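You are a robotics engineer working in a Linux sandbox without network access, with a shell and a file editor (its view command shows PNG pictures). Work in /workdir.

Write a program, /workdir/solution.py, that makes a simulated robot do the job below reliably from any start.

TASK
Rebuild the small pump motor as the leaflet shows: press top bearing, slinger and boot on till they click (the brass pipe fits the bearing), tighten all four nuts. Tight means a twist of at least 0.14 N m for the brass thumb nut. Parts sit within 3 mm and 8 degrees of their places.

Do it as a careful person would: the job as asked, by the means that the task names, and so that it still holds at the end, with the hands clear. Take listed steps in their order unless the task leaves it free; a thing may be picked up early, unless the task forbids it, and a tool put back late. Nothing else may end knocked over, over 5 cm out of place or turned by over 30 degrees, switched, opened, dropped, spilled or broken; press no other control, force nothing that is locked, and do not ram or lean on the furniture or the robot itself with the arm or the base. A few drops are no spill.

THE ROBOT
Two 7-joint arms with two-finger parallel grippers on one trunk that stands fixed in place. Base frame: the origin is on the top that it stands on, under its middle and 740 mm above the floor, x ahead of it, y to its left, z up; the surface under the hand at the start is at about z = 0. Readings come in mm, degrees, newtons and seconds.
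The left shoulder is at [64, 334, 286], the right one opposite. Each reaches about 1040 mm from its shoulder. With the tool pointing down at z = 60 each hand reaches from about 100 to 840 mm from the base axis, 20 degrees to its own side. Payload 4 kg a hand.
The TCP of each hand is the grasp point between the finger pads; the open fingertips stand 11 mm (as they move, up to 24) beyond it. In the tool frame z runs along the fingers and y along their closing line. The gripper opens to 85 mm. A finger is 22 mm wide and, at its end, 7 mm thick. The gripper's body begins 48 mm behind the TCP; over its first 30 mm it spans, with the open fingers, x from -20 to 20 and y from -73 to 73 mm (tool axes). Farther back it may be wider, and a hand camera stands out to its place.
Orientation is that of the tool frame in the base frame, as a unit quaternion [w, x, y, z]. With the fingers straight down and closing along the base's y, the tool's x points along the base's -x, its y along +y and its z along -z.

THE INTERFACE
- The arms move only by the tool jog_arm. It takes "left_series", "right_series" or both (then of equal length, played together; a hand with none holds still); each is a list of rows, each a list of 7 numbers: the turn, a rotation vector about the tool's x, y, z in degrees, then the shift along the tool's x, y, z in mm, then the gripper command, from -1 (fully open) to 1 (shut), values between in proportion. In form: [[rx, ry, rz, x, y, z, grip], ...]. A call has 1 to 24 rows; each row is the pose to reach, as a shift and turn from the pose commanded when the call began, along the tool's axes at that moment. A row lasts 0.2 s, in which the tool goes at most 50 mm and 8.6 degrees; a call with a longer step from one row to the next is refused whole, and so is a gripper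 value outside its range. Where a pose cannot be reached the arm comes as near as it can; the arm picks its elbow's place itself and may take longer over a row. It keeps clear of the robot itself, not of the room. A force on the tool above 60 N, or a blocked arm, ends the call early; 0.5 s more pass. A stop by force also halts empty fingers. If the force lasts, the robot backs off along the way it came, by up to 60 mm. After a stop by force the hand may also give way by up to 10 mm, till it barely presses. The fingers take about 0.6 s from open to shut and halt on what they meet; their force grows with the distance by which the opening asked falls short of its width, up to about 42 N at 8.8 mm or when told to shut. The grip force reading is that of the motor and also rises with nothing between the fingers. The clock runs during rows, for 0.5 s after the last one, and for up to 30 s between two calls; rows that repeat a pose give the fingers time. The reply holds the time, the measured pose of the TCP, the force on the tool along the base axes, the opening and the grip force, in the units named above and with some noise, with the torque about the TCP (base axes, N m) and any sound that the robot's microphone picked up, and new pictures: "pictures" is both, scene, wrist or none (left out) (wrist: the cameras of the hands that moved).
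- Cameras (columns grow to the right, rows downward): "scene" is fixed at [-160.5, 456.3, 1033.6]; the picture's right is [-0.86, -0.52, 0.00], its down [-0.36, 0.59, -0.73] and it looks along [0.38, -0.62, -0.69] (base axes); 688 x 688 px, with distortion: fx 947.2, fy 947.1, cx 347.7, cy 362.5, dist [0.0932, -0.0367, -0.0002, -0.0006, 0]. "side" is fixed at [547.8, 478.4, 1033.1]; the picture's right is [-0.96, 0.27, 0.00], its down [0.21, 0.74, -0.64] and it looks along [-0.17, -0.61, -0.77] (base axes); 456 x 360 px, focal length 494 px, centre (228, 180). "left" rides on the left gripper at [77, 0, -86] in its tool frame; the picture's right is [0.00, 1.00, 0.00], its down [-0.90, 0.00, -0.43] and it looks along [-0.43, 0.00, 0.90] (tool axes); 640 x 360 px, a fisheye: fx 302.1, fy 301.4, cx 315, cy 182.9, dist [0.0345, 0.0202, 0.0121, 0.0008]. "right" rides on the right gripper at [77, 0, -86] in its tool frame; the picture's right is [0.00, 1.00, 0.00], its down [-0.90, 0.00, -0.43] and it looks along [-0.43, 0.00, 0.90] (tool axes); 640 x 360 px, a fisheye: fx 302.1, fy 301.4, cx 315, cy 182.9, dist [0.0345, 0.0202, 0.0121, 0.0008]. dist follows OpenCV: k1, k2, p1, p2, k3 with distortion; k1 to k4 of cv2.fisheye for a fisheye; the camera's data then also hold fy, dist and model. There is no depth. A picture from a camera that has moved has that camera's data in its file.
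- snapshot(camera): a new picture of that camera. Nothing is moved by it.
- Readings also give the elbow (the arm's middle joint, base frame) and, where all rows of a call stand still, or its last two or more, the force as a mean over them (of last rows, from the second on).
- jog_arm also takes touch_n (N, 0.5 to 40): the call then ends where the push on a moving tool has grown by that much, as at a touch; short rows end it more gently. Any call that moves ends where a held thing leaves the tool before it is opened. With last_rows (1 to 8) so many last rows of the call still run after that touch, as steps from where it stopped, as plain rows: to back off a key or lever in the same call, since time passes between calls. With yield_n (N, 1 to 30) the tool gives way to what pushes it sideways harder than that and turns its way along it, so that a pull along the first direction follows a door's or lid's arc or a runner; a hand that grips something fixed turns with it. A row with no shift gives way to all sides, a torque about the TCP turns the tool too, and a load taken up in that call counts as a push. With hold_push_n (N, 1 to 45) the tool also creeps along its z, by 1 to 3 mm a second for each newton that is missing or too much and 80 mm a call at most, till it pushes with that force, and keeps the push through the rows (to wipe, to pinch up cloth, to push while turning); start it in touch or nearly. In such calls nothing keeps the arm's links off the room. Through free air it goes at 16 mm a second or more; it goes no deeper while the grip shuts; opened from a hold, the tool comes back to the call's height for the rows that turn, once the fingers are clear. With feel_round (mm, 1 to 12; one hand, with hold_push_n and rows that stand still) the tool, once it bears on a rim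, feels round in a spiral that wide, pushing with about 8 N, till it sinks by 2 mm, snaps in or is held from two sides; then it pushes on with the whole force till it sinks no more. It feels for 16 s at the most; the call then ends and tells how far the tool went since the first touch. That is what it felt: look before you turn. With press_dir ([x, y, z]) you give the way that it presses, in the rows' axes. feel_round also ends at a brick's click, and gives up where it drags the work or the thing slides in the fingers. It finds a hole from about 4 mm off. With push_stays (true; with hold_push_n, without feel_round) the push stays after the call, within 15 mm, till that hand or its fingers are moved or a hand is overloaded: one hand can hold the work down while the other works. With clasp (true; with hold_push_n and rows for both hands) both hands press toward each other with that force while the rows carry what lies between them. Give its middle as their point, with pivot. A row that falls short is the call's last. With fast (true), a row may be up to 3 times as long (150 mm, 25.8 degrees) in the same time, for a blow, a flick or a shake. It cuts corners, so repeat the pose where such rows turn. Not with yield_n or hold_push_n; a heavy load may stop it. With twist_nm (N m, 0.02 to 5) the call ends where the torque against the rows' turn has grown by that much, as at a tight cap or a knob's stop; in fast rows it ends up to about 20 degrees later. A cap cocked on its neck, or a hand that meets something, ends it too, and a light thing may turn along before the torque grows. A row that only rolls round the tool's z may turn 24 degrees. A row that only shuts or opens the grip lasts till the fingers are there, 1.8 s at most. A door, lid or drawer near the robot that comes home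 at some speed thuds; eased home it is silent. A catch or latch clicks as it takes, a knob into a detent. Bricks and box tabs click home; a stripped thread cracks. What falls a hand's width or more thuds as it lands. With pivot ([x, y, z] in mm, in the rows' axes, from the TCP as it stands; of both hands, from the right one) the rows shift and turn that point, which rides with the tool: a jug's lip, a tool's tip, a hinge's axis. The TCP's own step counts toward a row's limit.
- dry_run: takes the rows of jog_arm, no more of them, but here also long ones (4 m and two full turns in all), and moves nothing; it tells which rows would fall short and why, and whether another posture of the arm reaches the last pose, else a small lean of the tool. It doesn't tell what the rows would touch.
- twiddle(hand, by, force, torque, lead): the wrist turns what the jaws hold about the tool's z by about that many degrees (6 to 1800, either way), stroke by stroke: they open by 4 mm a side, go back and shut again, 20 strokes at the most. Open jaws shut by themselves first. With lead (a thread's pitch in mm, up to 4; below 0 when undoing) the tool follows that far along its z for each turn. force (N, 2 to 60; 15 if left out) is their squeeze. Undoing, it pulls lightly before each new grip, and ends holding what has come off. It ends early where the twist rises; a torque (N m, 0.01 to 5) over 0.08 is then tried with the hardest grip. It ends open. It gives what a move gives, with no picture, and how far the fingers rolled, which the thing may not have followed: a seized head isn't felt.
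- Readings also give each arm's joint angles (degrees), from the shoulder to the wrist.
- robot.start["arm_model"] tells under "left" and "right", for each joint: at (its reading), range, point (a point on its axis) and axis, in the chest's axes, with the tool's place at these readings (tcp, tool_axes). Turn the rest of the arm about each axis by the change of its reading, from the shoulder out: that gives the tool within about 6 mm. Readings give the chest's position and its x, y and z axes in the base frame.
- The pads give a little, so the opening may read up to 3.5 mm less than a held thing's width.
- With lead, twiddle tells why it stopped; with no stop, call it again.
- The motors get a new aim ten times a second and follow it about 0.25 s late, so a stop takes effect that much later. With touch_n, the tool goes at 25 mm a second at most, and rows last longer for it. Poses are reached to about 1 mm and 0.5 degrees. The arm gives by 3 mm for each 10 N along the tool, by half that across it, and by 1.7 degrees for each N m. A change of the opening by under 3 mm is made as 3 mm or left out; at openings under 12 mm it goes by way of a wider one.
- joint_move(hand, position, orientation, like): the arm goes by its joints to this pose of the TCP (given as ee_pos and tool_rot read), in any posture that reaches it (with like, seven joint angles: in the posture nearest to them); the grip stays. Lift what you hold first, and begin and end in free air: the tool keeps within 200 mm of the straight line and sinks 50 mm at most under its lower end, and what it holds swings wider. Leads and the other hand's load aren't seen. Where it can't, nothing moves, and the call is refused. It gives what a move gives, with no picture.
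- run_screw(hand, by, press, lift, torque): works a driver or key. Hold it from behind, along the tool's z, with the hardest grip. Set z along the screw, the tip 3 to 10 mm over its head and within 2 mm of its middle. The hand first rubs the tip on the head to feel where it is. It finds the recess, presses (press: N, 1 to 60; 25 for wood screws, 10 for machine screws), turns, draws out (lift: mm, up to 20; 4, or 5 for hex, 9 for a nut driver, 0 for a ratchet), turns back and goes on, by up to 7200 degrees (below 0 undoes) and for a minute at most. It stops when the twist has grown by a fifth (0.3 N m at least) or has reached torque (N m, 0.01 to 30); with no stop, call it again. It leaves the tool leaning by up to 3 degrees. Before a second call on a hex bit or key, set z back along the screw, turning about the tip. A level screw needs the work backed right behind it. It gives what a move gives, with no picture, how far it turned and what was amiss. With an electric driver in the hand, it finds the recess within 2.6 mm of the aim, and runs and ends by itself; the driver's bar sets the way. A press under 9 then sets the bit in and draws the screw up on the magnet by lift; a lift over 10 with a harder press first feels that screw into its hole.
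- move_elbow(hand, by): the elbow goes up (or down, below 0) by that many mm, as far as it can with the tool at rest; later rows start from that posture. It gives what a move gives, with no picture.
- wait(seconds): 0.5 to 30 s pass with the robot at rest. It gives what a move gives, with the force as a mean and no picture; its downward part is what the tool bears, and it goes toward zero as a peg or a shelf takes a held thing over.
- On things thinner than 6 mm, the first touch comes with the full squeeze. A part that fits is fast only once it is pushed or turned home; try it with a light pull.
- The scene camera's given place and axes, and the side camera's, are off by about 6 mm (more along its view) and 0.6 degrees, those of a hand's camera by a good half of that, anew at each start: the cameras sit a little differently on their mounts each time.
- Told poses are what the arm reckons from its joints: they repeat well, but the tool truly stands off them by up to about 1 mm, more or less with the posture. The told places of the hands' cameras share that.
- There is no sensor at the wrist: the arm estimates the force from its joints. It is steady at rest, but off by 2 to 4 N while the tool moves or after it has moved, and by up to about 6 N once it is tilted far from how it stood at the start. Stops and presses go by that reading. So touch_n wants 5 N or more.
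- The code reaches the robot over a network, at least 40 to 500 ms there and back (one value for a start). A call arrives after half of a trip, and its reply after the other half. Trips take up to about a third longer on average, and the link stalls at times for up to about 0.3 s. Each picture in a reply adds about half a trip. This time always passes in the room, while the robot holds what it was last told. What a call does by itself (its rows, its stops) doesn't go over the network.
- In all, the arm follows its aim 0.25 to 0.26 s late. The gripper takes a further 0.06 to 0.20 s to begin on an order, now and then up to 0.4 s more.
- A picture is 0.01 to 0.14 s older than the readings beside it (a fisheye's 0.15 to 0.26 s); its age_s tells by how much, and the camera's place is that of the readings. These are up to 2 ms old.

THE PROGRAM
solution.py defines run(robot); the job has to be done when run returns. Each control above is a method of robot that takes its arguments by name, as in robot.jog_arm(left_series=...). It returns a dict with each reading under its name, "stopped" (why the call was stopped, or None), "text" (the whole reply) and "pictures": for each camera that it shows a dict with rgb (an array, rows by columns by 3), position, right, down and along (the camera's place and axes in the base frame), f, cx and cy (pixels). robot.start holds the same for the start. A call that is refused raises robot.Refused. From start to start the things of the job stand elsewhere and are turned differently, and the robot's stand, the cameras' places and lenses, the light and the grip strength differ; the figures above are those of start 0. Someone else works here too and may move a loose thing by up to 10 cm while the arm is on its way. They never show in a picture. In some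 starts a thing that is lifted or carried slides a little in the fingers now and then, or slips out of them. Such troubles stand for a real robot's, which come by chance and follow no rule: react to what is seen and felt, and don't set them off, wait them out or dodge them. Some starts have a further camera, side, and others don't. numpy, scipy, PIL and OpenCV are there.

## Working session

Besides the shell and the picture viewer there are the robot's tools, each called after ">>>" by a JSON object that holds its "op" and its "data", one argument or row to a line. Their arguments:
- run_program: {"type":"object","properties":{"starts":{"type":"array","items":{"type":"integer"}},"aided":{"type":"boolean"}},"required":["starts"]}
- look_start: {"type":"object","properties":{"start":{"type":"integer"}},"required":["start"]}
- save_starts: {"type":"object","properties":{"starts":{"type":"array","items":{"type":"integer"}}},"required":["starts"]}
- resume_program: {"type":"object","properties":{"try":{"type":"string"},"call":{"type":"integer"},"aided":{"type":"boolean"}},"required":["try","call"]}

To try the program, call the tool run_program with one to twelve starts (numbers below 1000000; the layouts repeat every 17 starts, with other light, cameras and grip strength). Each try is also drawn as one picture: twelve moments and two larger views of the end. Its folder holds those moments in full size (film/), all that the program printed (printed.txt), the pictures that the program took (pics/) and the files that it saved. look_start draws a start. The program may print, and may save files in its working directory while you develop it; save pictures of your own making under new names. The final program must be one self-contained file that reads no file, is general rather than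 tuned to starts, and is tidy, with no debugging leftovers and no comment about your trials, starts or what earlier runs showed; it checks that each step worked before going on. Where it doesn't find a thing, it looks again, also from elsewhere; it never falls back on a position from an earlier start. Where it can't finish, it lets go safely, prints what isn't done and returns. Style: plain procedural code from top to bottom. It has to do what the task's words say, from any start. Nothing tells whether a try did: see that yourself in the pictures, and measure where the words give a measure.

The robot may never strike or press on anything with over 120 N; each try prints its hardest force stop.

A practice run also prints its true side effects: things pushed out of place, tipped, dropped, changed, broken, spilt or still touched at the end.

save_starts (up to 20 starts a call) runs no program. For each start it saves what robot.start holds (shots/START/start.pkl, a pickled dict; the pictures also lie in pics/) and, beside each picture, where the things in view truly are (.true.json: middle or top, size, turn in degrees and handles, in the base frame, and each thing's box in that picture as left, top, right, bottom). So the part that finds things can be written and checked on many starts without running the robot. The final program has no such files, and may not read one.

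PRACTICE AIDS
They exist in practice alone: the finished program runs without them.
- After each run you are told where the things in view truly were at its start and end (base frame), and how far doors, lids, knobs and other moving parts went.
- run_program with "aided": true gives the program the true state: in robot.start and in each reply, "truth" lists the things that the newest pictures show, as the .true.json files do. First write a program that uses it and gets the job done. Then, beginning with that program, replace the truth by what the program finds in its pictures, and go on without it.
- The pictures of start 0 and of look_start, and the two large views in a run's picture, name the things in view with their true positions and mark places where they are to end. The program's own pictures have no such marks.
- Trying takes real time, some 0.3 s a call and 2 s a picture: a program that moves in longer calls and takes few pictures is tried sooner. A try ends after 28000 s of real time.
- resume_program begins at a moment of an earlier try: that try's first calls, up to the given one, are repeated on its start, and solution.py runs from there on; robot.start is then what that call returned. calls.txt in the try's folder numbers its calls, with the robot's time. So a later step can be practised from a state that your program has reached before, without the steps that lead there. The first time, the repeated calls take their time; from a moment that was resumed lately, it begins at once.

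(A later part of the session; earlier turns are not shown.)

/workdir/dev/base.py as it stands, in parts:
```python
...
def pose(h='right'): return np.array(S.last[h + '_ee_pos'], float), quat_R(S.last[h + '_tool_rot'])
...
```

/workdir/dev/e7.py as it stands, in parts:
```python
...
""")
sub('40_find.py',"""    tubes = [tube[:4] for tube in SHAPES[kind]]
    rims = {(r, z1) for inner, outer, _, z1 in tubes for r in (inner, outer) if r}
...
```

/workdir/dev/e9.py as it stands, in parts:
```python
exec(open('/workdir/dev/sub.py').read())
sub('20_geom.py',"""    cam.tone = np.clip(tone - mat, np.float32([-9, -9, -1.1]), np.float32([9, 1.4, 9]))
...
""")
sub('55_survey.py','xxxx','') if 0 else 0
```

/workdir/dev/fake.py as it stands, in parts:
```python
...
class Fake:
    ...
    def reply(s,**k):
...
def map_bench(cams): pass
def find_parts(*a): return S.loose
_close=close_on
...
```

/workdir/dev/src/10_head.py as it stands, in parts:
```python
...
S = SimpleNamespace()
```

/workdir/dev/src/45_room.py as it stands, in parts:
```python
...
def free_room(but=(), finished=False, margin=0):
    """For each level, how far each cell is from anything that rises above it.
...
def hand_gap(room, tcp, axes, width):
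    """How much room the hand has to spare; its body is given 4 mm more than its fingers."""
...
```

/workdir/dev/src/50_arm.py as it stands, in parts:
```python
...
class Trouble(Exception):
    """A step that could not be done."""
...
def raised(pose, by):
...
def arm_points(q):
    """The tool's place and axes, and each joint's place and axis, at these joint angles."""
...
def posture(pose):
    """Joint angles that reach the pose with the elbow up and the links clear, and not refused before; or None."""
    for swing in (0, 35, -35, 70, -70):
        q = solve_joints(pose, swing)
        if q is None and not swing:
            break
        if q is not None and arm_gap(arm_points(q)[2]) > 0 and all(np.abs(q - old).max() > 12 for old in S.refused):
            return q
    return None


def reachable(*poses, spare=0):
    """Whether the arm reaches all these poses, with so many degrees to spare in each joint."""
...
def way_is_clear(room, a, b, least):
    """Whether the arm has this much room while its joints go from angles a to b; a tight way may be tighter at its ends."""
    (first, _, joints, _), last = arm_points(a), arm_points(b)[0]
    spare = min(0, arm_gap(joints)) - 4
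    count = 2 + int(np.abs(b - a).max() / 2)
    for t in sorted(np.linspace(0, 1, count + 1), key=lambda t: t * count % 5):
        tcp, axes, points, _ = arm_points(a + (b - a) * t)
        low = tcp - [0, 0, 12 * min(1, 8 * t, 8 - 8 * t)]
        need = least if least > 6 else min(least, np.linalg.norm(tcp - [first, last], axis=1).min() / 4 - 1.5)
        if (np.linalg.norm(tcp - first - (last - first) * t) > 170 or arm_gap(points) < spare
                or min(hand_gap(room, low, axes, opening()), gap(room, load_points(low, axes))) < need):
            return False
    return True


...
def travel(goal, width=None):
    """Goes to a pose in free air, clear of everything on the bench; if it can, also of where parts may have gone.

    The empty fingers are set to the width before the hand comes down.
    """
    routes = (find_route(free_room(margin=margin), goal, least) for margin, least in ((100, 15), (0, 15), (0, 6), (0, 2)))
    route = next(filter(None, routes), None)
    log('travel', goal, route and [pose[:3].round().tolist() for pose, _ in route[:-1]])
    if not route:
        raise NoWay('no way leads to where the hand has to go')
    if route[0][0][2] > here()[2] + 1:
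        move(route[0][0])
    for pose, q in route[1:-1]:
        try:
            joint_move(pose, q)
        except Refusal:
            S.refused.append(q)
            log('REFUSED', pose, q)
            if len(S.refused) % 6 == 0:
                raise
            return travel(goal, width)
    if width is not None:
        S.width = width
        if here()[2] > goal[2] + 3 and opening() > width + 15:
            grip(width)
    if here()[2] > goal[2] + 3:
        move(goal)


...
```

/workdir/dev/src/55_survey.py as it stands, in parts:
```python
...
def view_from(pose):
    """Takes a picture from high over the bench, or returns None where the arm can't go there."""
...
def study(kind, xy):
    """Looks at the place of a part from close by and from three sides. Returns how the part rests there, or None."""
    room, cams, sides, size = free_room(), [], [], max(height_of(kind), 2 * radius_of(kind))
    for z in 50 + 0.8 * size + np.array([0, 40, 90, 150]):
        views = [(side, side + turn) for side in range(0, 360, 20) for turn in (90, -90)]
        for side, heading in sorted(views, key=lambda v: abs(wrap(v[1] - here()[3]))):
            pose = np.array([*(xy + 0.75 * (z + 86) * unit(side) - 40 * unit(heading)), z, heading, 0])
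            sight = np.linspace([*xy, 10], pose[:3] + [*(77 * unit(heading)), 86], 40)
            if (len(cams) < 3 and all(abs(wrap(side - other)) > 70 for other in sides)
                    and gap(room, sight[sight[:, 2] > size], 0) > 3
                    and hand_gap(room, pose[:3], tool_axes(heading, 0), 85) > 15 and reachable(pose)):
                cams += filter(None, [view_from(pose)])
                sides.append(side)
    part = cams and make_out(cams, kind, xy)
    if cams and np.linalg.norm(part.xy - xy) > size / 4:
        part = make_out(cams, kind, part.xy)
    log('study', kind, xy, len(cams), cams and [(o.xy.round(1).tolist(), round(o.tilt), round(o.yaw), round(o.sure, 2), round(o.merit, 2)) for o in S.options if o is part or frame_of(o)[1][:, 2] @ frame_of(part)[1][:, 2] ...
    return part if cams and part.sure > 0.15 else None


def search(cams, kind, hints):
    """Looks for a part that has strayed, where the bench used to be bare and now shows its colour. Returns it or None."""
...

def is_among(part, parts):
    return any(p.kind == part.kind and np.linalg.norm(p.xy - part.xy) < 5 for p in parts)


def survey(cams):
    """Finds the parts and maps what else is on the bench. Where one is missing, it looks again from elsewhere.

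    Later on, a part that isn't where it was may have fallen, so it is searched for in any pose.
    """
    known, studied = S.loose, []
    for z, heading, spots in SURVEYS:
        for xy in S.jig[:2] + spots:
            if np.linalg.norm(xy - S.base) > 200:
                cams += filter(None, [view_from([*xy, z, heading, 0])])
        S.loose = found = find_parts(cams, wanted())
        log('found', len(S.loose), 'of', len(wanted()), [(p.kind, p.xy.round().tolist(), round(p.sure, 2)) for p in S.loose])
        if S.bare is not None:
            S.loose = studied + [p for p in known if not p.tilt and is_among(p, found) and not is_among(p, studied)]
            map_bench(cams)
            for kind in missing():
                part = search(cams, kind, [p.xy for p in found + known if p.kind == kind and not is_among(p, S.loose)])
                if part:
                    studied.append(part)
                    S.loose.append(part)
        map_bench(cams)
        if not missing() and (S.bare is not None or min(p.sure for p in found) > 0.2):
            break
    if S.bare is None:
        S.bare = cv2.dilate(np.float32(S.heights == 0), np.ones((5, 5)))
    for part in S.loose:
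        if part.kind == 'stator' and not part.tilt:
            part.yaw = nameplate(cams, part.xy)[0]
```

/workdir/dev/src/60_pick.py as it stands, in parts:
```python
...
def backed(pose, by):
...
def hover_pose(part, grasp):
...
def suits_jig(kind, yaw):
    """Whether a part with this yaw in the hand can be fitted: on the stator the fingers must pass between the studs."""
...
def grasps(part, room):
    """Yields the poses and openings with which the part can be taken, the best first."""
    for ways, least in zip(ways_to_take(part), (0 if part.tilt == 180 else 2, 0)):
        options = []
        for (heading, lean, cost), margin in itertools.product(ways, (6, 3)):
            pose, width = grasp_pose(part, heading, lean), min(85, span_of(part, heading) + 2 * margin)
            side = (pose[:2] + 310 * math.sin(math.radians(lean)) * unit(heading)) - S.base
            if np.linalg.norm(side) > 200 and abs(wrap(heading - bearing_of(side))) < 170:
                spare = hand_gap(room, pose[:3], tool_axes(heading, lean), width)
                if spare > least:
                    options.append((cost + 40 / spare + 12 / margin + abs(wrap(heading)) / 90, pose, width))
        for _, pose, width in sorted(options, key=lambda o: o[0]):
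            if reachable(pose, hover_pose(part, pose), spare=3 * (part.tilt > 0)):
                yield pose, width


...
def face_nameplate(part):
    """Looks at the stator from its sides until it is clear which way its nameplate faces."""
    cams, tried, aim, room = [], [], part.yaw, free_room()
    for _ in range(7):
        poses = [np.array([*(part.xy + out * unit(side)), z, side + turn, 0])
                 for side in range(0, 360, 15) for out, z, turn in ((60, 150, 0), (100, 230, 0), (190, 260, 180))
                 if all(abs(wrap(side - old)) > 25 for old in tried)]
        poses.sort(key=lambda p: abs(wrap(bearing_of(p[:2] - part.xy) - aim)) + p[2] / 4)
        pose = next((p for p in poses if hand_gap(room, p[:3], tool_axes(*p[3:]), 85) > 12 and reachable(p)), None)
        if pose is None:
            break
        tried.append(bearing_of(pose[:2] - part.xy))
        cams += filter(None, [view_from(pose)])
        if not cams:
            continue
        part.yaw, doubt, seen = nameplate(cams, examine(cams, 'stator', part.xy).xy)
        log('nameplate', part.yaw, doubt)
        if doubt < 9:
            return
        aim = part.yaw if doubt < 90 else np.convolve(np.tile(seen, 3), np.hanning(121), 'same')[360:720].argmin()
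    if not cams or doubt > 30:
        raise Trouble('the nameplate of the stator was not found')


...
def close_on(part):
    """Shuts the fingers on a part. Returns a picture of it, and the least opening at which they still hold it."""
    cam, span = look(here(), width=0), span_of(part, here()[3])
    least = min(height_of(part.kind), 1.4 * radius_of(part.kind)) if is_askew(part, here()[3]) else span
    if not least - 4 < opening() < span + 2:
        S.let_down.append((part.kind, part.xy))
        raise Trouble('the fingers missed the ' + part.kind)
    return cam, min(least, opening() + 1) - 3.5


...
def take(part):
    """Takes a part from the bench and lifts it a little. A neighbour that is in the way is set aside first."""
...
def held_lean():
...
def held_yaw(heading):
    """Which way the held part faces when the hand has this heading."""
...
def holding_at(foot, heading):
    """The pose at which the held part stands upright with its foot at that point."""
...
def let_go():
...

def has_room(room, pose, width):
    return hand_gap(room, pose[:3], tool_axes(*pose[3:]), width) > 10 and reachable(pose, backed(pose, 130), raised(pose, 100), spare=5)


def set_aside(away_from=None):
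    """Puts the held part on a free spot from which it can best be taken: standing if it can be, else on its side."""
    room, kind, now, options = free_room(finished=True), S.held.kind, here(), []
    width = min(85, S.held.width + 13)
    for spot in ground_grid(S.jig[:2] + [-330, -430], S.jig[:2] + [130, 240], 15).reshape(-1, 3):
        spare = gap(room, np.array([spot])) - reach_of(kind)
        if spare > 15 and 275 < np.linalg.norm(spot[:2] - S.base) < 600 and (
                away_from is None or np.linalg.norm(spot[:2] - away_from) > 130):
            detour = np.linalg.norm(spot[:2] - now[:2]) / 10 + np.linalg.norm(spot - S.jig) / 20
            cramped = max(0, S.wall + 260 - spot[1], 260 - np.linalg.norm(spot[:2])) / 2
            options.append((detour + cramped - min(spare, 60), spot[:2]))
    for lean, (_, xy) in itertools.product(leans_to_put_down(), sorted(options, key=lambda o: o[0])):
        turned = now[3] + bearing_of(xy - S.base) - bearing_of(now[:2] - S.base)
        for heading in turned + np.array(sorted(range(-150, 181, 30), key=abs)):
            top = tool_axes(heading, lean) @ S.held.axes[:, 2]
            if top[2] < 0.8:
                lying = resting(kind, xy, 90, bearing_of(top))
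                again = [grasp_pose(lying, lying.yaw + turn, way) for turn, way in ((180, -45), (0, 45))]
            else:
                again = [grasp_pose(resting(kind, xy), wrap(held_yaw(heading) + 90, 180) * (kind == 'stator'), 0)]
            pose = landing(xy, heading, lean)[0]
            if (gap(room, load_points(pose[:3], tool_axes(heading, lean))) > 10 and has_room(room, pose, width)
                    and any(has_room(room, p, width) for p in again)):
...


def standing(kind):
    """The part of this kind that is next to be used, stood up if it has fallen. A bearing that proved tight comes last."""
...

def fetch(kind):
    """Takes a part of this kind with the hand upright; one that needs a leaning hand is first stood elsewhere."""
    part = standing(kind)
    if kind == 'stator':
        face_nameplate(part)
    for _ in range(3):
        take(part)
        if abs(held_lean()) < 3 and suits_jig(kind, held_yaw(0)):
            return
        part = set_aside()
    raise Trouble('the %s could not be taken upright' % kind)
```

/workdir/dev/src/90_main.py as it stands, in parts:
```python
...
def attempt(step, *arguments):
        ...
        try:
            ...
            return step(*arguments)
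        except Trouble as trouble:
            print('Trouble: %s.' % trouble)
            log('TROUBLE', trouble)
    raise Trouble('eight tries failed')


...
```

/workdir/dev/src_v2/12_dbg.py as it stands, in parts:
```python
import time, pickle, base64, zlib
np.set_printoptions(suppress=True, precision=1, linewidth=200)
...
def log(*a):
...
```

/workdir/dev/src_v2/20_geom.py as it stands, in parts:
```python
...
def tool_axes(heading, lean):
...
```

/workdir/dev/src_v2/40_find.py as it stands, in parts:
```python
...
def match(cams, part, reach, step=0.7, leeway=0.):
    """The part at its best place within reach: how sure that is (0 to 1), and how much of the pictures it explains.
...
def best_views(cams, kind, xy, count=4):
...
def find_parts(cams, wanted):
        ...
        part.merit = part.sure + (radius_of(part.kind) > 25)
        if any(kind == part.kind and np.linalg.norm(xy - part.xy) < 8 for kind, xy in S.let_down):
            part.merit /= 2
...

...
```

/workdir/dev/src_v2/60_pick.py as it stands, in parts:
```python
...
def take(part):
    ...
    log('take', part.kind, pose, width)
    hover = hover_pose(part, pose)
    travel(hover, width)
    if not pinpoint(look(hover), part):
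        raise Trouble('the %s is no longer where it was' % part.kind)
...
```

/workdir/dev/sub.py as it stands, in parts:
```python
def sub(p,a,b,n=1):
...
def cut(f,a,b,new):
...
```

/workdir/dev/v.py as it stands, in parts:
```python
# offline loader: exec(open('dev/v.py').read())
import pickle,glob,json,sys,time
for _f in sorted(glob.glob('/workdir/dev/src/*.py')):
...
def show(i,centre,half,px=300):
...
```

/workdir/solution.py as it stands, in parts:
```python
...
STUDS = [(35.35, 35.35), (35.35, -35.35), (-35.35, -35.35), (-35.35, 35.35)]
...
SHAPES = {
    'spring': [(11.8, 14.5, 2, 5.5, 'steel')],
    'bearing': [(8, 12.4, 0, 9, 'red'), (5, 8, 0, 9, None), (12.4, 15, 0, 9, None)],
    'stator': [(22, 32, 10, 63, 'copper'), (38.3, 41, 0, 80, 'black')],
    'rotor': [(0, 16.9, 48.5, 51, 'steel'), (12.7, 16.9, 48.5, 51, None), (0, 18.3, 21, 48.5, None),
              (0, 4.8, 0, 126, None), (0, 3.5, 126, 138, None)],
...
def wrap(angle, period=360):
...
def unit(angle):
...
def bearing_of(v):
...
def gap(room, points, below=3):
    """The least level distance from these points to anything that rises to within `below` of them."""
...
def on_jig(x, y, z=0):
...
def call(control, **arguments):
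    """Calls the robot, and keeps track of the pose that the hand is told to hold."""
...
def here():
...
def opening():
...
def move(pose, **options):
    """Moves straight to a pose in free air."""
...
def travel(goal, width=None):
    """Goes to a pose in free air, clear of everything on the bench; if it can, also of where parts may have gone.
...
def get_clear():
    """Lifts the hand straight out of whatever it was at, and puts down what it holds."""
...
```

```bash
cd /workdir; cat > /tmp/e1.py <<'EOF'
exec(open('/workdir/dev/sub.py').read())
sub('50_arm.py',"with the elbow up and the links clear, and not refused before; or None.","with the elbow up and the links clear, or None.")
sub('50_arm.py'," > 0 and all(np.abs(q - old).max() > 12 for old in S.refused):"," > 0:")
sub('50_arm.py',"""    (first, _, joints, _), last = arm_points(a), arm_points(b)[0]
    spare =""","""    (first, one, joints, _), (last, other, _, _) = arm_points(a), arm_points(b)
    leans_round = max(one[2, 2], other[2, 2]) < 0 and min(one[2, 2], other[2, 2]) > -0.96 and abs(b - a)[6] > 170
    if leans_round or any(np.abs(np.r_[a, b] - way).max() < 30 for way in S.refused):
        return False
    spare =""")
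sub('50_arm.py',"max(one[2, 2], other[2, 2]) < 0 and min(one[2, 2], other[2, 2]) > -0.96","min(one[2, 2], other[2, 2]) > -0.96")
sub('50_arm.py',"S.refused.append(q)","S.refused.append(np.r_[S.reply['right_joint angles'], q])")
sub('50_arm.py',"log('REFUSED', pose, q)","log('REFUSED', pose, q, np.array(S.reply['right_joint angles']))")
sub('55_survey.py',"""        S.loose = found = find_parts""","""        if not cams:
            continue
        S.loose = found = find_parts""")
sub('60_pick.py',"""            if reachable(pose, hover_pose(part, pose), spare=3 * (part.tilt > 0)):
""","""            hover = hover_pose(part, pose)
            if hand_gap(room, hover[:3], tool_axes(*pose[3:]), width) > 0 and reachable(pose, hover, spare=3 * (part.tilt > 0)):
""")
cut('60_pick.py','def has_room','def set_aside','''def has_room(room, pose, width):
    """Whether the hand can come to this pose and leave it with ease."""
    return (all(hand_gap(room, backed(pose, by)[:3], tool_axes(*pose[3:]), width) > 10 for by in (0, 60))
            and reachable(pose, backed(pose, 130), raised(pose, 100), spare=5))


''')
sub('60_pick.py','''until it is clear which way its nameplate faces."""''','''until it is clear which way its nameplate faces. Returns whether it is."""''')
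sub('60_pick.py',"cams, tried, aim, room = [], [], part.yaw, free_room()","cams, tried, aim, doubt, room = [], [], part.yaw, 360, free_room()")
sub('60_pick.py',"""        if doubt < 9:
            return
""","""        if doubt < 9:
            break
""")
sub('60_pick.py',"""    if not cams or doubt > 30:
        raise Trouble('the nameplate of the stator was not found')
""","""    return doubt < 30
""")
cut('60_pick.py','def fetch(kind)',None,'''def fetch(kind):
    """Takes a part of this kind with the hand upright.

    One that needs a leaning hand is first stood elsewhere, and so is a stator whose nameplate doesn't show.
    """
    part = standing(kind)
    for _ in range(4):
        known = kind != 'stator' or face_nameplate(part)
        take(part)
        if known and abs(held_lean()) < 3 and suits_jig(kind, held_yaw(0)):
            return
        part = set_aside(away_from=None if known else part.xy)
    raise Trouble('the %s could not be taken upright' % kind)

''')
sub('90_main.py',"""        except Trouble as trouble:
            print('Trouble: %s.' % trouble)
            log('TROUBLE', trouble)
""","""        except (Trouble, ArithmeticError, LookupError, ValueError, cv2.error) as trouble:
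            print('Trouble: %s.' % trouble)
            log('TROUBLE', trouble, '' if isinstance(trouble, Trouble) else 'BUG ' + traceback.format_exc())
""")
sub('12_dbg.py',"import time,","import traceback, time,")
EOF
python3 /tmp/e1.py; sed -i 's/^import pickle,glob,json,sys,time/import pickle,glob,json,sys,time,traceback/' dev/v.py; dev/tr.sh 027_start6 3 0 | cut -c1-170;  dev/tr.sh 027_start13 3 0 1| cut -c1-170; grep -E "search|study" runs/027_start6/log.txt runs/027_start13/log.txt | sed 's/np.float64//g' | cut -c1-250 | head -20
```

```text
--- 027_start6
49 jog_a [ 232.1 -106.9 125.5 1. -0. ] w 28.8 g30 F [ 0. 0.8 -0.7] 
50 joint [ 378.1 -225.3 240.5 0. -0. ] w 0.0 g24 F [ 1.1 0.2 -0.6] stopped : the held thing left the tool heard: thud
50 TRUTH wave spring [352.0, -163.0, 25.0] yaw 157.0 tilt 125 [6.0, 44.0]
50 TROUBLE the spring slipped out of the fingers
--
124 travel [ 461.1 -619. 212.6 0. -0. ] [[427.0, -378.0, 167.0], [461.0, -619.0, 213.0]]
125 jog_a [ 425.9 -377.1 167.3 1.2 -0. ] w 18.4 g3 F [0.6 0.3 0.6] heard: thud
125 TRUTH small ball bearing [427.0, -362.0, 20.0] yaw 175.0 tilt 16 [11.0, 29.0]
125 TROUBLE the bearing slipped out of the fingers
--
657 jog_a [ 352.3 -335.8 65.9 -105. 25. ] w 28.8 g0 F [0.7 1.3 1.3] 
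658 jog_a [ 352.5 -335.6 66.7 -105. 25. ] w 28.8 g0 F [0.5 0.9 1.1] 
658 pinpoint slinger [3.5 0. ] 0.01 0.08
658 TROUBLE the slinger is no longer where it was
--- 027_start13
39 jog_a [169.5 115.7 64.5 25. -0. ] w 42.4 g0 F [ 0.5 -4.6 1.8] 
39 TRUTH small ball bearing [171.0, 30.0, 5.0] yaw -98.0 tilt 0 [0.0, 9.0]
39 pinpoint bearing [0. 0.] 0.0 0.01
39 TROUBLE the bearing is no longer where it was
runs/027_start6/log.txt:[65 144/264] search spring [([342.0, -131.0], 0, (0.33)), ([-38.0, -466.0], 0, (0.03)), ([-7.0, -337.0], 0, (0.02)), ([-49.0, -362.0], 0, (0.01)), ([597.0, -103.0], 0, (0.01))]
runs/027_start6/log.txt:[73 168/296] study spring [ 341.6 -131.3] 3 [([339.8, -131.3], 0, 0, (0.48), (4.58))]
runs/027_start6/log.txt:[73 168/303] search spacer [([290.0, -124.0], 0, (0.37)), ([62.0, -723.0], 67, (0.23)), ([472.0, -723.0], 67, (0.18)), ([352.0, -723.0], 67, (0.17)), ([404.0, -722.0], 53, (0.15)), ([326.0, -128.0], 90, (0.07))]
runs/027_start6/log.txt:[81 193/340] study spacer [ 290.3 -124. ] 3 [([288.2, -124.6], 0, 0, (0.5), (3.88)), ([290.2, -123.5], 90, 182, (0.26), (2.05)), ([290.2, -123.5], 90, 362, (0.26), (2.05))]
runs/027_start6/log.txt:[140 314/562] search bearing [([428.0, -323.0], 0, (0.37)), ([264.0, -9.0], 39, (0.13)), ([375.0, -145.0], 40, (0.03)), ([585.0, -85.0], 53, (0.02))]
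runs/027_start6/log.txt:[151 354/617] study bearing [ 428.3 -323.1] 3 [([428.3, -322.6], 0, 0, (0.36), (4.34)), ([431.3, -323.1], 90, 232, (0.08), (0.98)), ([431.3, -323.1], 90, 232, (0.08), (0.98))]
runs/027_start6/log.txt:[674 1993/4007] search slinger [([355.0, -413.0], 0, (0.26)), ([436.0, 112.0], 78, (0.11)), ([335.0, 56.0], 56, (0.11)), ([419.0, 47.0], 138, (0.09)), ([356.0, -322.0], 74, (0.01))]
runs/027_start6/log.txt:[685 2031/4053] study slinger [ 355.  -412.7] 3 [([356.3, -411.4], 0, 0, (0.37), (3.62)), ([357.0, -413.5], 180, 0, (0.17), (1.75)), ([358.7, -412.2], 168, 314, (0.16), (1.39))]
runs/027_start13/log.txt:[54 115/218] search bearing [([171.0, 30.0], 0, (0.45)), ([211.0, 293.0], 41, (0.18)), ([523.0, 126.0], 64, (0.02)), ([-98.0, 425.0], 50, (0.02)), ([172.0, 126.0], 90, (0.0))]
runs/027_start13/log.txt:[63 146/265] study bearing [171.   30.5] 3 [([171.0, 30.5], 0, 0, (0.5), (6.06)), ([172.5, 31.5], 90, 66, (0.12), (1.44)), ([172.5, 31.5], 90, 66, (0.12), (1.44))]
runs/027_start13/log.txt:[143 311/581] search sleeve [([88.0, 37.0], 0, (0.34)), ([88.0, -64.0], 0, (0.19)), ([420.0, 365.0], 41, (0.14)), ([536.0, 136.0], 44, (0.06))]
runs/027_start13/log.txt:[143 311/581] study sleeve [88.3 37.1] 0 []
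runs/027_start13/log.txt:[143 311/581] study sleeve [ 88.2 -63.9] 0 []
runs/027_start13/log.txt:[143 311/589] search nut [([92.0, -66.0], 0, (0.36)), ([88.0, 37.0], 180, (0.29)), ([423.0, 363.0], 41, (0.18)), ([546.0, 134.0], 90, (0.05))]
runs/027_start13/log.txt:[143 311/592] study nut [ 91.6 -65.5] 0 []
runs/027_start13/log.txt:[153 362/659] study nut [87.6 37.2] 3 [([87.6, 36.4], 180, 0, (0.15), (1.47)), ([87.6, 37.5], 90, 346, (0.12), (1.04)), ([87.9, 37.7], 90, 346, (0.12), (1.02))]
runs/027_start13/log.txt:[202 511/910] search sleeve [([88.0, 37.0], 0, (0.35)), ([88.0, -65.0], 0, (0.2)), ([420.0, 365.0], 41, (0.14)), ([539.0, 140.0], 60, (0.05))]
runs/027_start13/log.txt:[202 511/910] study sleeve [88.3 37.1] 0 []
runs/027_start13/log.txt:[202 511/910] study sleeve [ 87.7 -64.8] 0 []
runs/027_start13/log.txt:[202 511/916] search nut [([92.0, -66.0], 0, (0.39)), ([88.0, 37.0], 180, (0.28)), ([422.0, 363.0], 41, (0.19)), ([546.0, 134.0], 90, (0.05))]
```

```bash
cd /workdir; cat > dev/stats.py <<'EOF'
# accuracy and margins of a run
import re,sys,glob,collections,numpy as np
np.set_printoptions(precision=2,suppress=True)
off=collections.defaultdict(list); pin=collections.defaultdict(list); ins=collections.defaultdict(list); foot=collections.defaultdict(list); sh=collections.defaultdict(list); other=[]
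for f in sorted(glob.glob('runs/%s*/log.txt'%sys.argv[1])):
    kind=None
    for l in open(f):
        l=re.sub(r'^\[[^]]*\] +','',l); w=l.split()
        if not w: continue
        if w[0]=='gauge': kind=w[1]; sh[kind].append(float(w[-1]))
        if w[0]=='held': off[kind].append(np.array(re.search(r'\[(.*)\]',l)[1].split(),float))
        if w[0]=='pinpoint': pin[w[1]].append((float(w[-2]),float(w[-1])))
        if w[0]=='inspect': ins[w[1]].append(float(w[2])*float(w[-1]))
        if w[0]=='foot': v=eval(re.search(r'\[.*\]',l)[0]); foot[kind].append((np.hypot(*v[:2]),v[2]-float(w[-1])))
        if w[0] in('touch','dry','calibration'): other.append(f[9:16].strip('/l')+' '+re.sub(r'\[.*\]','',l).strip())
for k in sh:
    o=np.array(off[k]) if off[k] else np.zeros((1,3)); p=np.array(pin[k]); F=np.array(foot[k] or [(0,0)])
    print('%-9s n%d off sd'%(k,len(o)),o.std(0),'max',abs(o).max(0),'share min %.2f'%min(sh[k]),'pin min',np.sort(p[:,0])[:2],np.sort(p[:,1])[:2],'insp',np.sort(ins[k])[:3],'foot',F.max(0))
print('; '.join(other))
EOF
python3 dev/stats.py 027
```

```text
spring    n15 off sd [1.08 0.46 0.45] max [2.4 1.2 1.4] share min 0.30 pin min [0.31 0.45] [0.41 0.42] insp [] foot [0.54 0.6 ]
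bearing   n51 off sd [0.83 0.52 0.41] max [1.7 1.4 1.5] share min 0.28 pin min [0.   0.23] [0.01 0.58] insp [0.48 0.48 0.5 ] foot [0.73 0.3 ]
stator    n15 off sd [0.75 0.39 0.46] max [2.4 1.2 1.1] share min 0.34 pin min [0.29 0.3 ] [0.54 0.56] insp [0.28 0.31 0.36] foot [0.7 6.2]
rotor     n14 off sd [0.72 0.56 0.26] max [1.4 1.1 0.8] share min 0.58 pin min [0.31 0.35] [0.44 0.45] insp [0.49 0.5  0.52] foot [1.  0.6]
fan       n10 off sd [0.51 0.37 0.72] max [1.1 1.  1.6] share min 0.51 pin min [0.28 0.31] [0.57 0.58] insp [0.29 0.29 0.31] foot [1.  1.3]
sleeve    n14 off sd [0.97 0.4  0.75] max [2.3 0.9 2.5] share min 0.27 pin min [0.38 0.47] [0.69 0.71] insp [0.35 0.36 0.36] foot [0.5 0.3]
pipe      n1 off sd [0. 0. 0.] max [0. 0. 0.] share min 0.42 pin min [0.35 0.41] [0.61 0.68] insp [] foot [1.02 1.6 ]
bell      n12 off sd [0.88 0.37 0.74] max [1.8 1.2 1.6] share min 0.28 pin min [0.28 0.31] [0.54 0.56] insp [0.26 0.28 0.29] foot [1.  1.5]
spacer    n48 off sd [1.01 0.47 0.62] max [2.1 1.7 2.2] share min 0.30 pin min [0.28 0.34] [0.48 0.54] insp [0.31 0.37 0.37] foot [ 1.65 17.  ]
nut       n45 off sd [0.78 0.46 0.49] max [1.6 1.4 1.2] share min 0.31 pin min [0.19 0.21] [0.65 0.66] insp [0.37 0.38 0.46] foot [1.3 4.3]
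slinger   n1 off sd [0. 0. 0.] max [0. 0. 0.] share min 0.38 pin min [0.01 0.35] [0.08 0.59] insp [0.28 0.28 0.3 ] foot [1.08 1.  ]
capacitor n16 off sd [1.15 0.38 0.81] max [2.6 1.  1.9] share min 0.40 pin min [0.16 0.18] [0.46 0.48] insp [0.46 0.58 0.59] foot [0.85 1.8 ]
boot      n1 off sd [0. 0. 0.] max [0. 0. 0.] share min 0.23 pin min [0.42 0.43] [0.64 0.66] insp [0.72 0.72 0.74] foot [0.81 2.9 ]
start10 calibration  0.82; start10 dry fit 94.94; start10 touch 189.7 expected 190; start10 touch 82.9 expected 83.5; start13 calibration  0.8; start13 dry fit 95.04; start14 calibration  0.79; start14 dry fit 94.6; start14 touch 189.35 expected 190; start14 touch 82.55 expected 83.5; start6 calibration  0.71; start6 dry fit 88.12; start6 touch 189.78 expected 190; start6 touch 82.98 expected 83.5; start7 calibration  0.74; start7 dry fit 95.0; start7 touch 189.58 expected 190; start9 calibration  0.77; start9 dry fit 94.66; start9 touch 190.39 expected 190; start9 touch 83.59 expected 83.5
```

```bash
cd /workdir; grep -E "\] found" runs/027_start13/log.txt | sed 's/np.float64//g' | python3 -c "
import sys,re
for l in list(sys.stdin)[:6]:
    print(l[:30],[x for x in eval(l[l.index('[(',10):]) if x[0] in('nut','sleeve')])"; grep -h "foot" runs/027_*/log.txt | python3 -c "
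import sys,re
for l in sys.stdin:
    v=eval(re.search(r'foot (\[.*\])',l)[1])
    if v[2]-float(l.split()[-1])>2.4: print(l.strip())"; grep -B12 -A12 "foot.*127.0" runs/027_start*/log.txt | grep -v picture | sed -E 's/ +/ /g' | cut -c10-190
```

```text
[21 52/95] found 20 of 20 [('b [('nut', [304.0, 205.0], 0.52), ('nut', [408.0, -12.0], 0.5), ('nut', [361.0, 180.0], 0.49), ('nut', [92.0, -66.0], 0.4), ('sleeve', [88.0, 36.0], 0.35)]
[54 115/210] found 19 of 19 [( [('nut', [407.0, -12.0], 0.46), ('nut', [361.0, 180.0], 0.44), ('nut', [303.0, 205.0], 0.41), ('sleeve', [88.0, 37.0], 0.34), ('nut', [92.0, -66.0], 0.34)]
[125 259/480] found 18 of 18 [ [('nut', [407.0, -12.0], 0.45), ('nut', [361.0, 180.0], 0.44), ('nut', [303.0, 205.0], 0.4), ('nut', [92.0, -66.0], 0.33), ('sleeve', [88.0, 37.0], 0.32)]
[143 311/577] found 17 of 18 [ [('nut', [407.0, -12.0], 0.44), ('nut', [303.0, 205.0], 0.44), ('nut', [361.0, 180.0], 0.43), ('nut', [90.0, 37.0], 0.33)]
[167 402/729] found 18 of 18 [ [('nut', [304.0, 205.0], 0.51), ('nut', [407.0, -12.0], 0.49), ('nut', [361.0, 180.0], 0.43), ('nut', [91.0, -66.0], 0.36), ('sleeve', [88.0, 36.0], 0.36)]
[184 459/826] found 18 of 18 [ [('nut', [407.0, -12.0], 0.46), ('nut', [361.0, 180.0], 0.45), ('nut', [303.0, 205.0], 0.43), ('nut', [92.0, -66.0], 0.33), ('sleeve', [88.0, 37.0], 0.31)]
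[139 344/641] foot [-0.5, -0.1, 28.2] seat 22
[347 720/1366] foot [-0.8, 0.1, 127.0] seat 110
[450 871/1673] foot [-0.1, -0.4, 127.0] seat 110
[491 930/1791] foot [-0.0, -0.5, 129.1] seat 124.8
[564 1279/2399] foot [-0.1, -0.2, 127.4] seat 124.8
[589 1848/3694] foot [0.5, 0.1, 65.6] seat 62.7
start6/log.txt-[339 709/1342] travel [ 417. -196.7 175.7 -45. -0. ] [[289.0, -124.0, 207.0], [417.0, -197.0, 176.0]]
start6/log.txt-[340 711/1346] jog_a [ 289.4 -124.7 207.6 0. -0. ] w 13.7 g30 F [ 0.7 1. -0.7] 
start6/log.txt-[341 713/1350] joint [ 417.3 -196.9 175.3 -45. -0. ] w 13.7 g29 F [-0.3 1.7 -0.4] 
start6/log.txt-[342 714/1354] jog_a [ 417.1 -196.8 175.5 -45. -0. ] w 13.7 g30 F [-0.2 1.6 -0.2] 
start6/log.txt-[342 714/1354] gauge spacer 0.65 [-0.41, 0.03, 0.34, -0.0] 0.49
start6/log.txt-[342 714/1354] held truly off by [-0.7 -0.3 -0.7] tilt 0 told tilt 0.2
start6/log.txt-[343 715/1356] jog_a [ 417.4 -196.6 162.3 -45. -0. ] w 13.7 g30 F [ 0.3 0.4 -0.2] 
start6/log.txt-[344 716/1359] jog_a {'touch_n': 7} [ 416.7 -196.7 154.3 -45. -0. ] w 13.7 g30 F [-0.2 -0.4 0.2] stopped in row 4 : TOUCH
start6/log.txt-[345 718/1362] jog_a {'touch_n': 5} [ 416.8 -196.7 154.4 -45. -0. ] w 13.7 g30 F [ 0.2 -0.3 0.5] stopped in row 4 : TOUCH
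start6/log.txt-[346 719/1364] jog_a {'touch_n': 7} [ 416.7 -196.7 154.3 -45. -0. ] w 13.7 g30 F [ 0. -0.3 0.1] stopped in row 3 : TOUCH
start6/log.txt-[347 720/1366] jog_a {'touch_n': 5} [ 416.6 -196.7 154.2 -45. -0. ] w 13.7 g30 F [-0.1 -0.3 0.4] stopped in row 3 : TOUCH
start6/log.txt:[347 720/1366] foot [-0.8, 0.1, 127.0] seat 110
start6/log.txt-[348 721/1368] jog_a [ 417.3 -196.3 162.1 -45. -0. ] w 13.7 g30 F [ 1. 0.4 -0.8] 
start6/log.txt-[349 722/1372] jog_a [ 417.4 -197.4 175.6 -45. -0. ] w 13.7 g30 F [ 1.5 0.8 -0.6] 
start6/log.txt-[349 722/1372] gauge spacer 0.64 [-0.26, -0.02, 0.41, -0.0] 0.37
start6/log.txt-[349 722/1372] held truly off by [ 0.3 -0.5 -1.1] tilt 0 told tilt 0.2
start6/log.txt-[350 723/1374] jog_a [ 417.6 -197.3 162.4 -45. -0. ] w 13.7 g29 F [0.9 1. 1.5] 
start6/log.txt-[351 725/1376] jog_a {'touch_n': 7} [ 417.1 -197.1 154.4 -45. -0. ] w 13.7 g30 F [-0.4 0.2 0.6] stopped in row 4 : TOUCH
start6/log.txt-[352 726/1379] jog_a {'touch_n': 5} [ 417.2 -197.1 154.4 -45. -0. ] w 13.7 g29 F [-0.2 0.3 0.6] stopped in row 4 : TOUCH
start6/log.txt-[353 727/1381] jog_a {'touch_n': 7} [ 417.1 -197. 154.4 -45. -0. ] w 13.7 g30 F [-0.3 0.6 0.5] stopped in row 2 : TOUCH
start6/log.txt-[354 728/1384] jog_a {'touch_n': 5} [ 417. -197. 154.2 -45. -0. ] w 13.7 g30 F [-0.3 0.4 0. ] stopped in row 3 : TOUCH
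start6/log.txt-[355 732/1393] jog_a {'hold_push_n': 8, 'feel_round': 3} [ 415.7 -197.5 137. -45. -0. ] w 13.7 g30 F [0.4 0.7 1.8] stopped in row 4 : it sank and bears again, or is h
start6/log.txt-[356 733/1397] jog_a {'touch_n': 5} [ 415.9 -197.5 136.9 -45. -0. ] w 13.7 g30 F [0.3 0.6 3.6] 

start6/log.txt-[442 860/1652] jog_a [ 381. -391.8 168.1 0.1 -0. ] w 14.0 g30 F [ 0.4 0.6 -1.6] 
start6/log.txt-[443 862/1657] joint [ 345. -195.5 246.9 45. 0. ] w 14.0 g30 F [ 1.2 1.2 -0.6] 
start6/log.txt-[444 863/1660] jog_a [ 345.8 -195.7 175.8 45. 0. ] w 14.0 g30 F [-0.5 0.7 -0.6] 
start6/log.txt-[445 865/1664] jog_a [ 345.4 -195.9 175.3 45. 0. ] w 14.0 g30 F [-0.2 0.7 -0.3] 
start6/log.txt-[445 865/1664] gauge spacer 0.55 [-0.85, 0.1, 0.37, -0.0] 0.48
start6/log.txt-[445 865/1664] held truly off by [-0. 0. 0.2] tilt 0 told tilt 0.2
start6/log.txt-[446 866/1665] jog_a [ 346.6 -195.6 161.6 45. 0. ] w 14.0 g30 F [-0.3 0.7 0.4] 
start6/log.txt-[447 867/1667] jog_a {'touch_n': 7} [ 346.1 -195.9 154.2 45. 0. ] w 14.0 g30 F [-0.5 1.5 1.3] stopped in row 4 : TOUCH
start6/log.txt-[448 868/1668] jog_a {'touch_n': 5} [ 346.1 -195.8 154.2 45. 0. ] w 14.0 g30 F [-0.3 1.5 1.3] stopped in row 3 : TOUCH
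start6/log.txt-[449 869/1670] jog_a {'touch_n': 7} [ 346.2 -195.8 154.3 45. 0. ] w 14.0 g29 F [-0.9 1.2 0.5] stopped in row 3 : TOUCH
start6/log.txt-[450 871/1673] jog_a {'touch_n': 5} [ 346.1 -195.8 154.1 45. 0. ] w 14.0 g30 F [-0.7 1.1 0.5] stopped in row 4 : TOUCH
start6/log.txt:[450 871/1673] foot [-0.1, -0.4, 127.0] seat 110
start6/log.txt-[451 872/1675] jog_a [ 346.1 -195.9 162.4 45. 0. ] w 14.0 g30 F [ 0.5 0.9 -0.2] 
start6/log.txt-[452 873/1678] jog_a [ 346.1 -196. 176.1 45. 0. ] w 14.0 g30 F [ 0.8 1.2 -0.9] 
start6/log.txt-[452 873/1678] gauge spacer 0.58 [0.15, -0.01, 0.92, -0.0] 0.46
start6/log.txt-[452 873/1678] held truly off by [-0. -1.3 -0.9] tilt 1 told tilt 0.1
start6/log.txt-[453 874/1680] jog_a [ 346.7 -195.7 162.6 45. 0. ] w 14.0 g30 F [0.7 1. 1.1] 
start6/log.txt-[454 875/1683] jog_a {'touch_n': 7} [ 345.9 -195.7 142.8 45. 0. ] w 14.0 g30 F [0.5 0.2 0.4] 
start6/log.txt-[455 877/1689] jog_a {'touch_n': 5} [ 346.1 -195.7 137. 45. 0. ] w 14.0 g30 F [0.6 0.3 1.1] 
start6/log.txt-[455 877/1689] foot [0.1, -0.2, 109.0] seat 110
start6/log.txt-[456 878/1693] jog_a [ 346. -195.8 135.7 45. 0. ] w 24.5 g0 F [ 1. 0.1 -0.8] 
start6/log.txt-[456 878/1693] TRUTH stud spacer [345.0, -196.0, 115.0] yaw -159.0 tilt 0 [110.0, 120.0]
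start6/log.txt-[457 880/1695] jog_a [ 345.6 -195.2 195.5 45. 0. ] w 24.5 g0 F [ 0.3 -0.3 -0.1] 
```

```bash
cd /workdir; cat > /tmp/e1.py <<'EOF'
exec(open('/workdir/dev/sub.py').read())
sub('55_survey.py',"""            sight = np.linspace([*xy, 10], pose[:3] + [*(77 * unit(heading)), 86], 40)
""","""            sight = np.linspace([*xy, 10], pose[:3] + [*(77 * unit(heading)), 86], 40)
            sight = sight[(sight[:, 2] > size) & (np.linalg.norm(sight[:, :2] - xy, axis=1) > size / 2 + 12)]
""")
sub('55_survey.py',"gap(room, sight[sight[:, 2] > size], 0) > 3","gap(room, sight, 0) > 3")
sub('55_survey.py',"""def survey(cams)""","""def is_unmoved(cams, part):
    return not is_among(part, S.let_down) and match(best_views(cams, part.kind, part.xy), part, 4).sure > 0.18


def survey(cams)""")
sub('55_survey.py',"[p for p in known if not p.tilt and is_among(p, found) and not is_among(p, studied)]","[p for p in known if not is_among(p, studied) and is_unmoved(cams, p)]")
cut('55_survey.py',"def is_among","def is_unmoved","")
sub('40_find.py',"def find_parts(",'''def is_among(part, parts):
    return any(p.kind == part.kind and np.linalg.norm(p.xy - part.xy) < 6 for p in parts)


def find_parts(''')
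sub('40_find.py',"        if any(kind == part.kind and np.linalg.norm(xy - part.xy) < 8 for kind, xy in S.let_down):","        if is_among(part, S.let_down):")
sub('40_find.py',"S.let_down.append((part.kind, part.xy))","S.let_down.append(part)")
sub('60_pick.py',"S.let_down.append((part.kind, part.xy))","S.let_down.append(part)")
EOF
python3 /tmp/e1.py
cat > dev/exp3.py <<'EOF'

# experiment: drops injected on the way to the jig
_lower = lower_onto; RNG = []; ONCE = set(); DROP = [None]
class Stuck(Exception): pass
def motor_views(kind):
    TAG[0] = 'motor %s %d' % (kind, len(ONCE)); room = free_room(); seen = []
    for side in range(0, 360, 60):
        for z in (185, 230):
            poses = [np.array([*(S.jig[:2] + 110 * unit(side) - 40 * unit(side + t)), z, side + t, 0]) for t in (90, -90)]
            poses = [p for p in sorted(poses, key=lambda p: abs(wrap(p[3] - here()[3]))) if hand_gap(room, p[:3], tool_axes(*p[3:]), 85) > 10 and reachable(p)]
            if poses and view_from(poses[0]):
                seen += [t for t in S.reply.get('truth') or [] if kind in t['name']]; break
    TAG[0] = 'after'
def lower_onto(xy, entry, seat, heading):
    if not RNG: RNG.append(np.random.default_rng(int(abs(S.mount[0]) * 1e4)))
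    rng = RNG[0]; kind = S.held.kind; key = len(S.fitted), kind; first = key not in ONCE; ONCE.add(key)
    if S.reply['time_s'] > 2100: raise Done
    if not first or kind in ('stator', 'spring') or rng.random() > (0.3 if kind in ('bearing', 'bell') and 'stator' not in S.fitted else 0.6):
        return _lower(xy, entry, seat, heading)
    goal = holding_at(on_jig(*xy, max(entry + 20, 180 if 'rotor' in S.fitted else 150) + rng.uniform(0, 35)), heading)
    d = np.r_[unit(bearing_of(goal[:2] - here()[:2])), 0, 0, 0]
    back = rng.uniform(0, 70) if rng.random() < 0.65 else rng.uniform(80, 200)
    p = goal - back * d
    try: travel(p - 20 * d)
    except NoWay: return _lower(xy, entry, seat, heading)
    speed = min(18, 4 + back / 3)
    move(p - speed * d)
    w = min(85, opening() + 10); S.held = None; S.width = w
    rows = [[0, 0, 0, *((d[:3] * speed * (i + 1)) @ S.aim_axes).tolist(), 1. if i < 1 else float(1 - w / 42.5)] for i in range(3)]
    call('jog_arm', right_series=rows + rows[-1:] * 6, pictures='none')
    log('INJECT', kind, 'at', (p[:2] - S.jig[:2]).round(), 'z', round(p[2]), 'fitted', len(S.fitted))
    move(raised(here(), max(0, 230 - here()[2])))
    view_from([*(S.jig[:2] + [-45, 0]), 260, 0, 0])
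    known = [q.xy for q in S.loose if q.kind == kind] + [on_jig(*s)[:2] for s in STUDS[:S.fitted.count(kind)] if kind in ('nut', 'spacer')] + [S.jig[:2]] * (kind == 'bearing' and kind in S.fitted and 'stator' not in S.fitted)
    ts = [t for t in S.reply.get('truth') or [] if kind in t['name'] and all(np.linalg.norm(t['centre'][:2] - k) > 6 for k in known) and not (kind == 'bearing' and 24 < t['centre'][2] < 29)]
    for t in ts: log('LANDED', kind, (t['centre'] - S.jig).round(), 'tilt', t['tilt'], 'yaw', t['yaw'], t['foot_top_z'])
    DROP[0] = kind
    if any(t['foot_top_z'][0] > 4 and np.linalg.norm(t['centre'][:2] - on_jig(*xy)[:2]) > 3 for t in ts): raise Stuck
    raise Trouble('injected drop of the ' + kind)
def screw(degrees):
    let_go(); return 0, True
_inspect = inspect
def inspect(kind, xy, seat, heading):
    return _inspect(kind, xy, 127.5 if kind == 'nut' else seat, heading) or (kind == 'nut' and DROP[0] != 'nut')
_take = take
def take(part):
    _take(part); DROP[0] = None
def attempt(step, *arguments):
    S.refused = []
    if step is tighten_nuts or step in (press_bearing, put_pipe_back) and not S.pipe or step in (press_slinger, press_boot): return
    try:
        for count in range(4):
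            try:
                if count:
                    get_clear(); survey([])
                return step(*arguments)
            except (Trouble, ArithmeticError, LookupError, ValueError, cv2.error) as trouble:
                log('TROUBLE', trouble, '' if isinstance(trouble, Trouble) else 'BUG ' + traceback.format_exc())
                if 'was not found' in str(trouble): break
    except Stuck: pass
    kind = arguments[0] if step is fit else 'pipe'
    log('GIVEN UP', kind)
    try:
        get_clear(); motor_views(kind)
    except Trouble as trouble: log('TROUBLE', trouble)
    if step is fit: S.fitted.append(kind)
    if kind in ('rotor', 'bell'): raise Done
    if kind == 'pipe': SHAPES['pipe0'] = None; del SHAPES['pipe0']; S.fitted.append('pipe')
    if kind == 'bearing' and S.fitted.count(kind) == 2: SKIP.append(1)
SKIP = []
_attempt = attempt
def attempt(step, *arguments):
    if SKIP and step in (set_pipe_on, press_bearing, put_pipe_back): return
    return _attempt(step, *arguments)
EOF
export OMP_NUM_THREADS=1; (timeout 550 python3 dev/fake.py 7 13 10 > /tmp/a.txt 2>&1 &  timeout 550 python3 dev/fake.py 14 9 3 > /tmp/b.txt 2>&1; wait); cat /tmp/a.txt /tmp/b.txt | sed 's/np.float64//g' | cut -c1-200; python3 dev/build.py; cat dev/exp3.py >> solution.py; python3 -c "import ast;ast.parse(open('solution.py').read())"
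```

```text
7 OK t 1106 calls 562 jm 71 pics 116 cpu 29 noroute 4 via 2 2:bearing(0) 3:stator(-5) 12:spacer(-59) 15:spacer(29) 16:nut(5) 17:nut(25) 23:capacitor(14) 24:boot(5) []
10 OK t 1088 calls 565 jm 71 pics 116 cpu 33 noroute 10 via 2 3:stator(5) 6:sleeve(25) 15:spacer(35) 16:nut(-35) 17:nut(5) 18:nut(-20) 21:slinger(20) 23:capacitor(25) []
13 OK t 1030 calls 536 jm 70 pics 113 cpu 36 noroute 26 via 3 2:bearing(0) 3:stator(25) 5:fan(10) 6:sleeve(20) 13:spacer(5) 15:spacer(25) 21:slinger(20) []
3 OK t 1016 calls 515 jm 63 pics 107 cpu 20 noroute 8 via 0 2:bearing(0) 2:bearing(14) 3:stator(20) 19:nut(-10) 24:boot(20) [(3, [203.0, -321.0, 69.0], [24.0, 24.0, 3.0, 145.0, 15.0, 29.0, 12.0], (0.3
9 OK t 1056 calls 573 jm 70 pics 118 cpu 23 noroute 0 via 0 2:rotor(5) 2:bearing(5) 2:bearing(0) 2:bearing(25) 11:bell(20) 12:spacer(10) 13:spacer(5) 23:capacitor(-10) 24:boot(20) [('wall', 2), (2, [1
14 OK t 1203 calls 620 jm 80 pics 127 cpu 34 noroute 4 via 4 2:rotor(10) 2:bearing(-5) 6:sleeve(20) 7:bearing(20) 12:spacer(14) 16:nut(14) 17:nut(10) 18:nut(25) 19:nut(29) 21:slinger(14) 23:capacitor(
1866 lines
```

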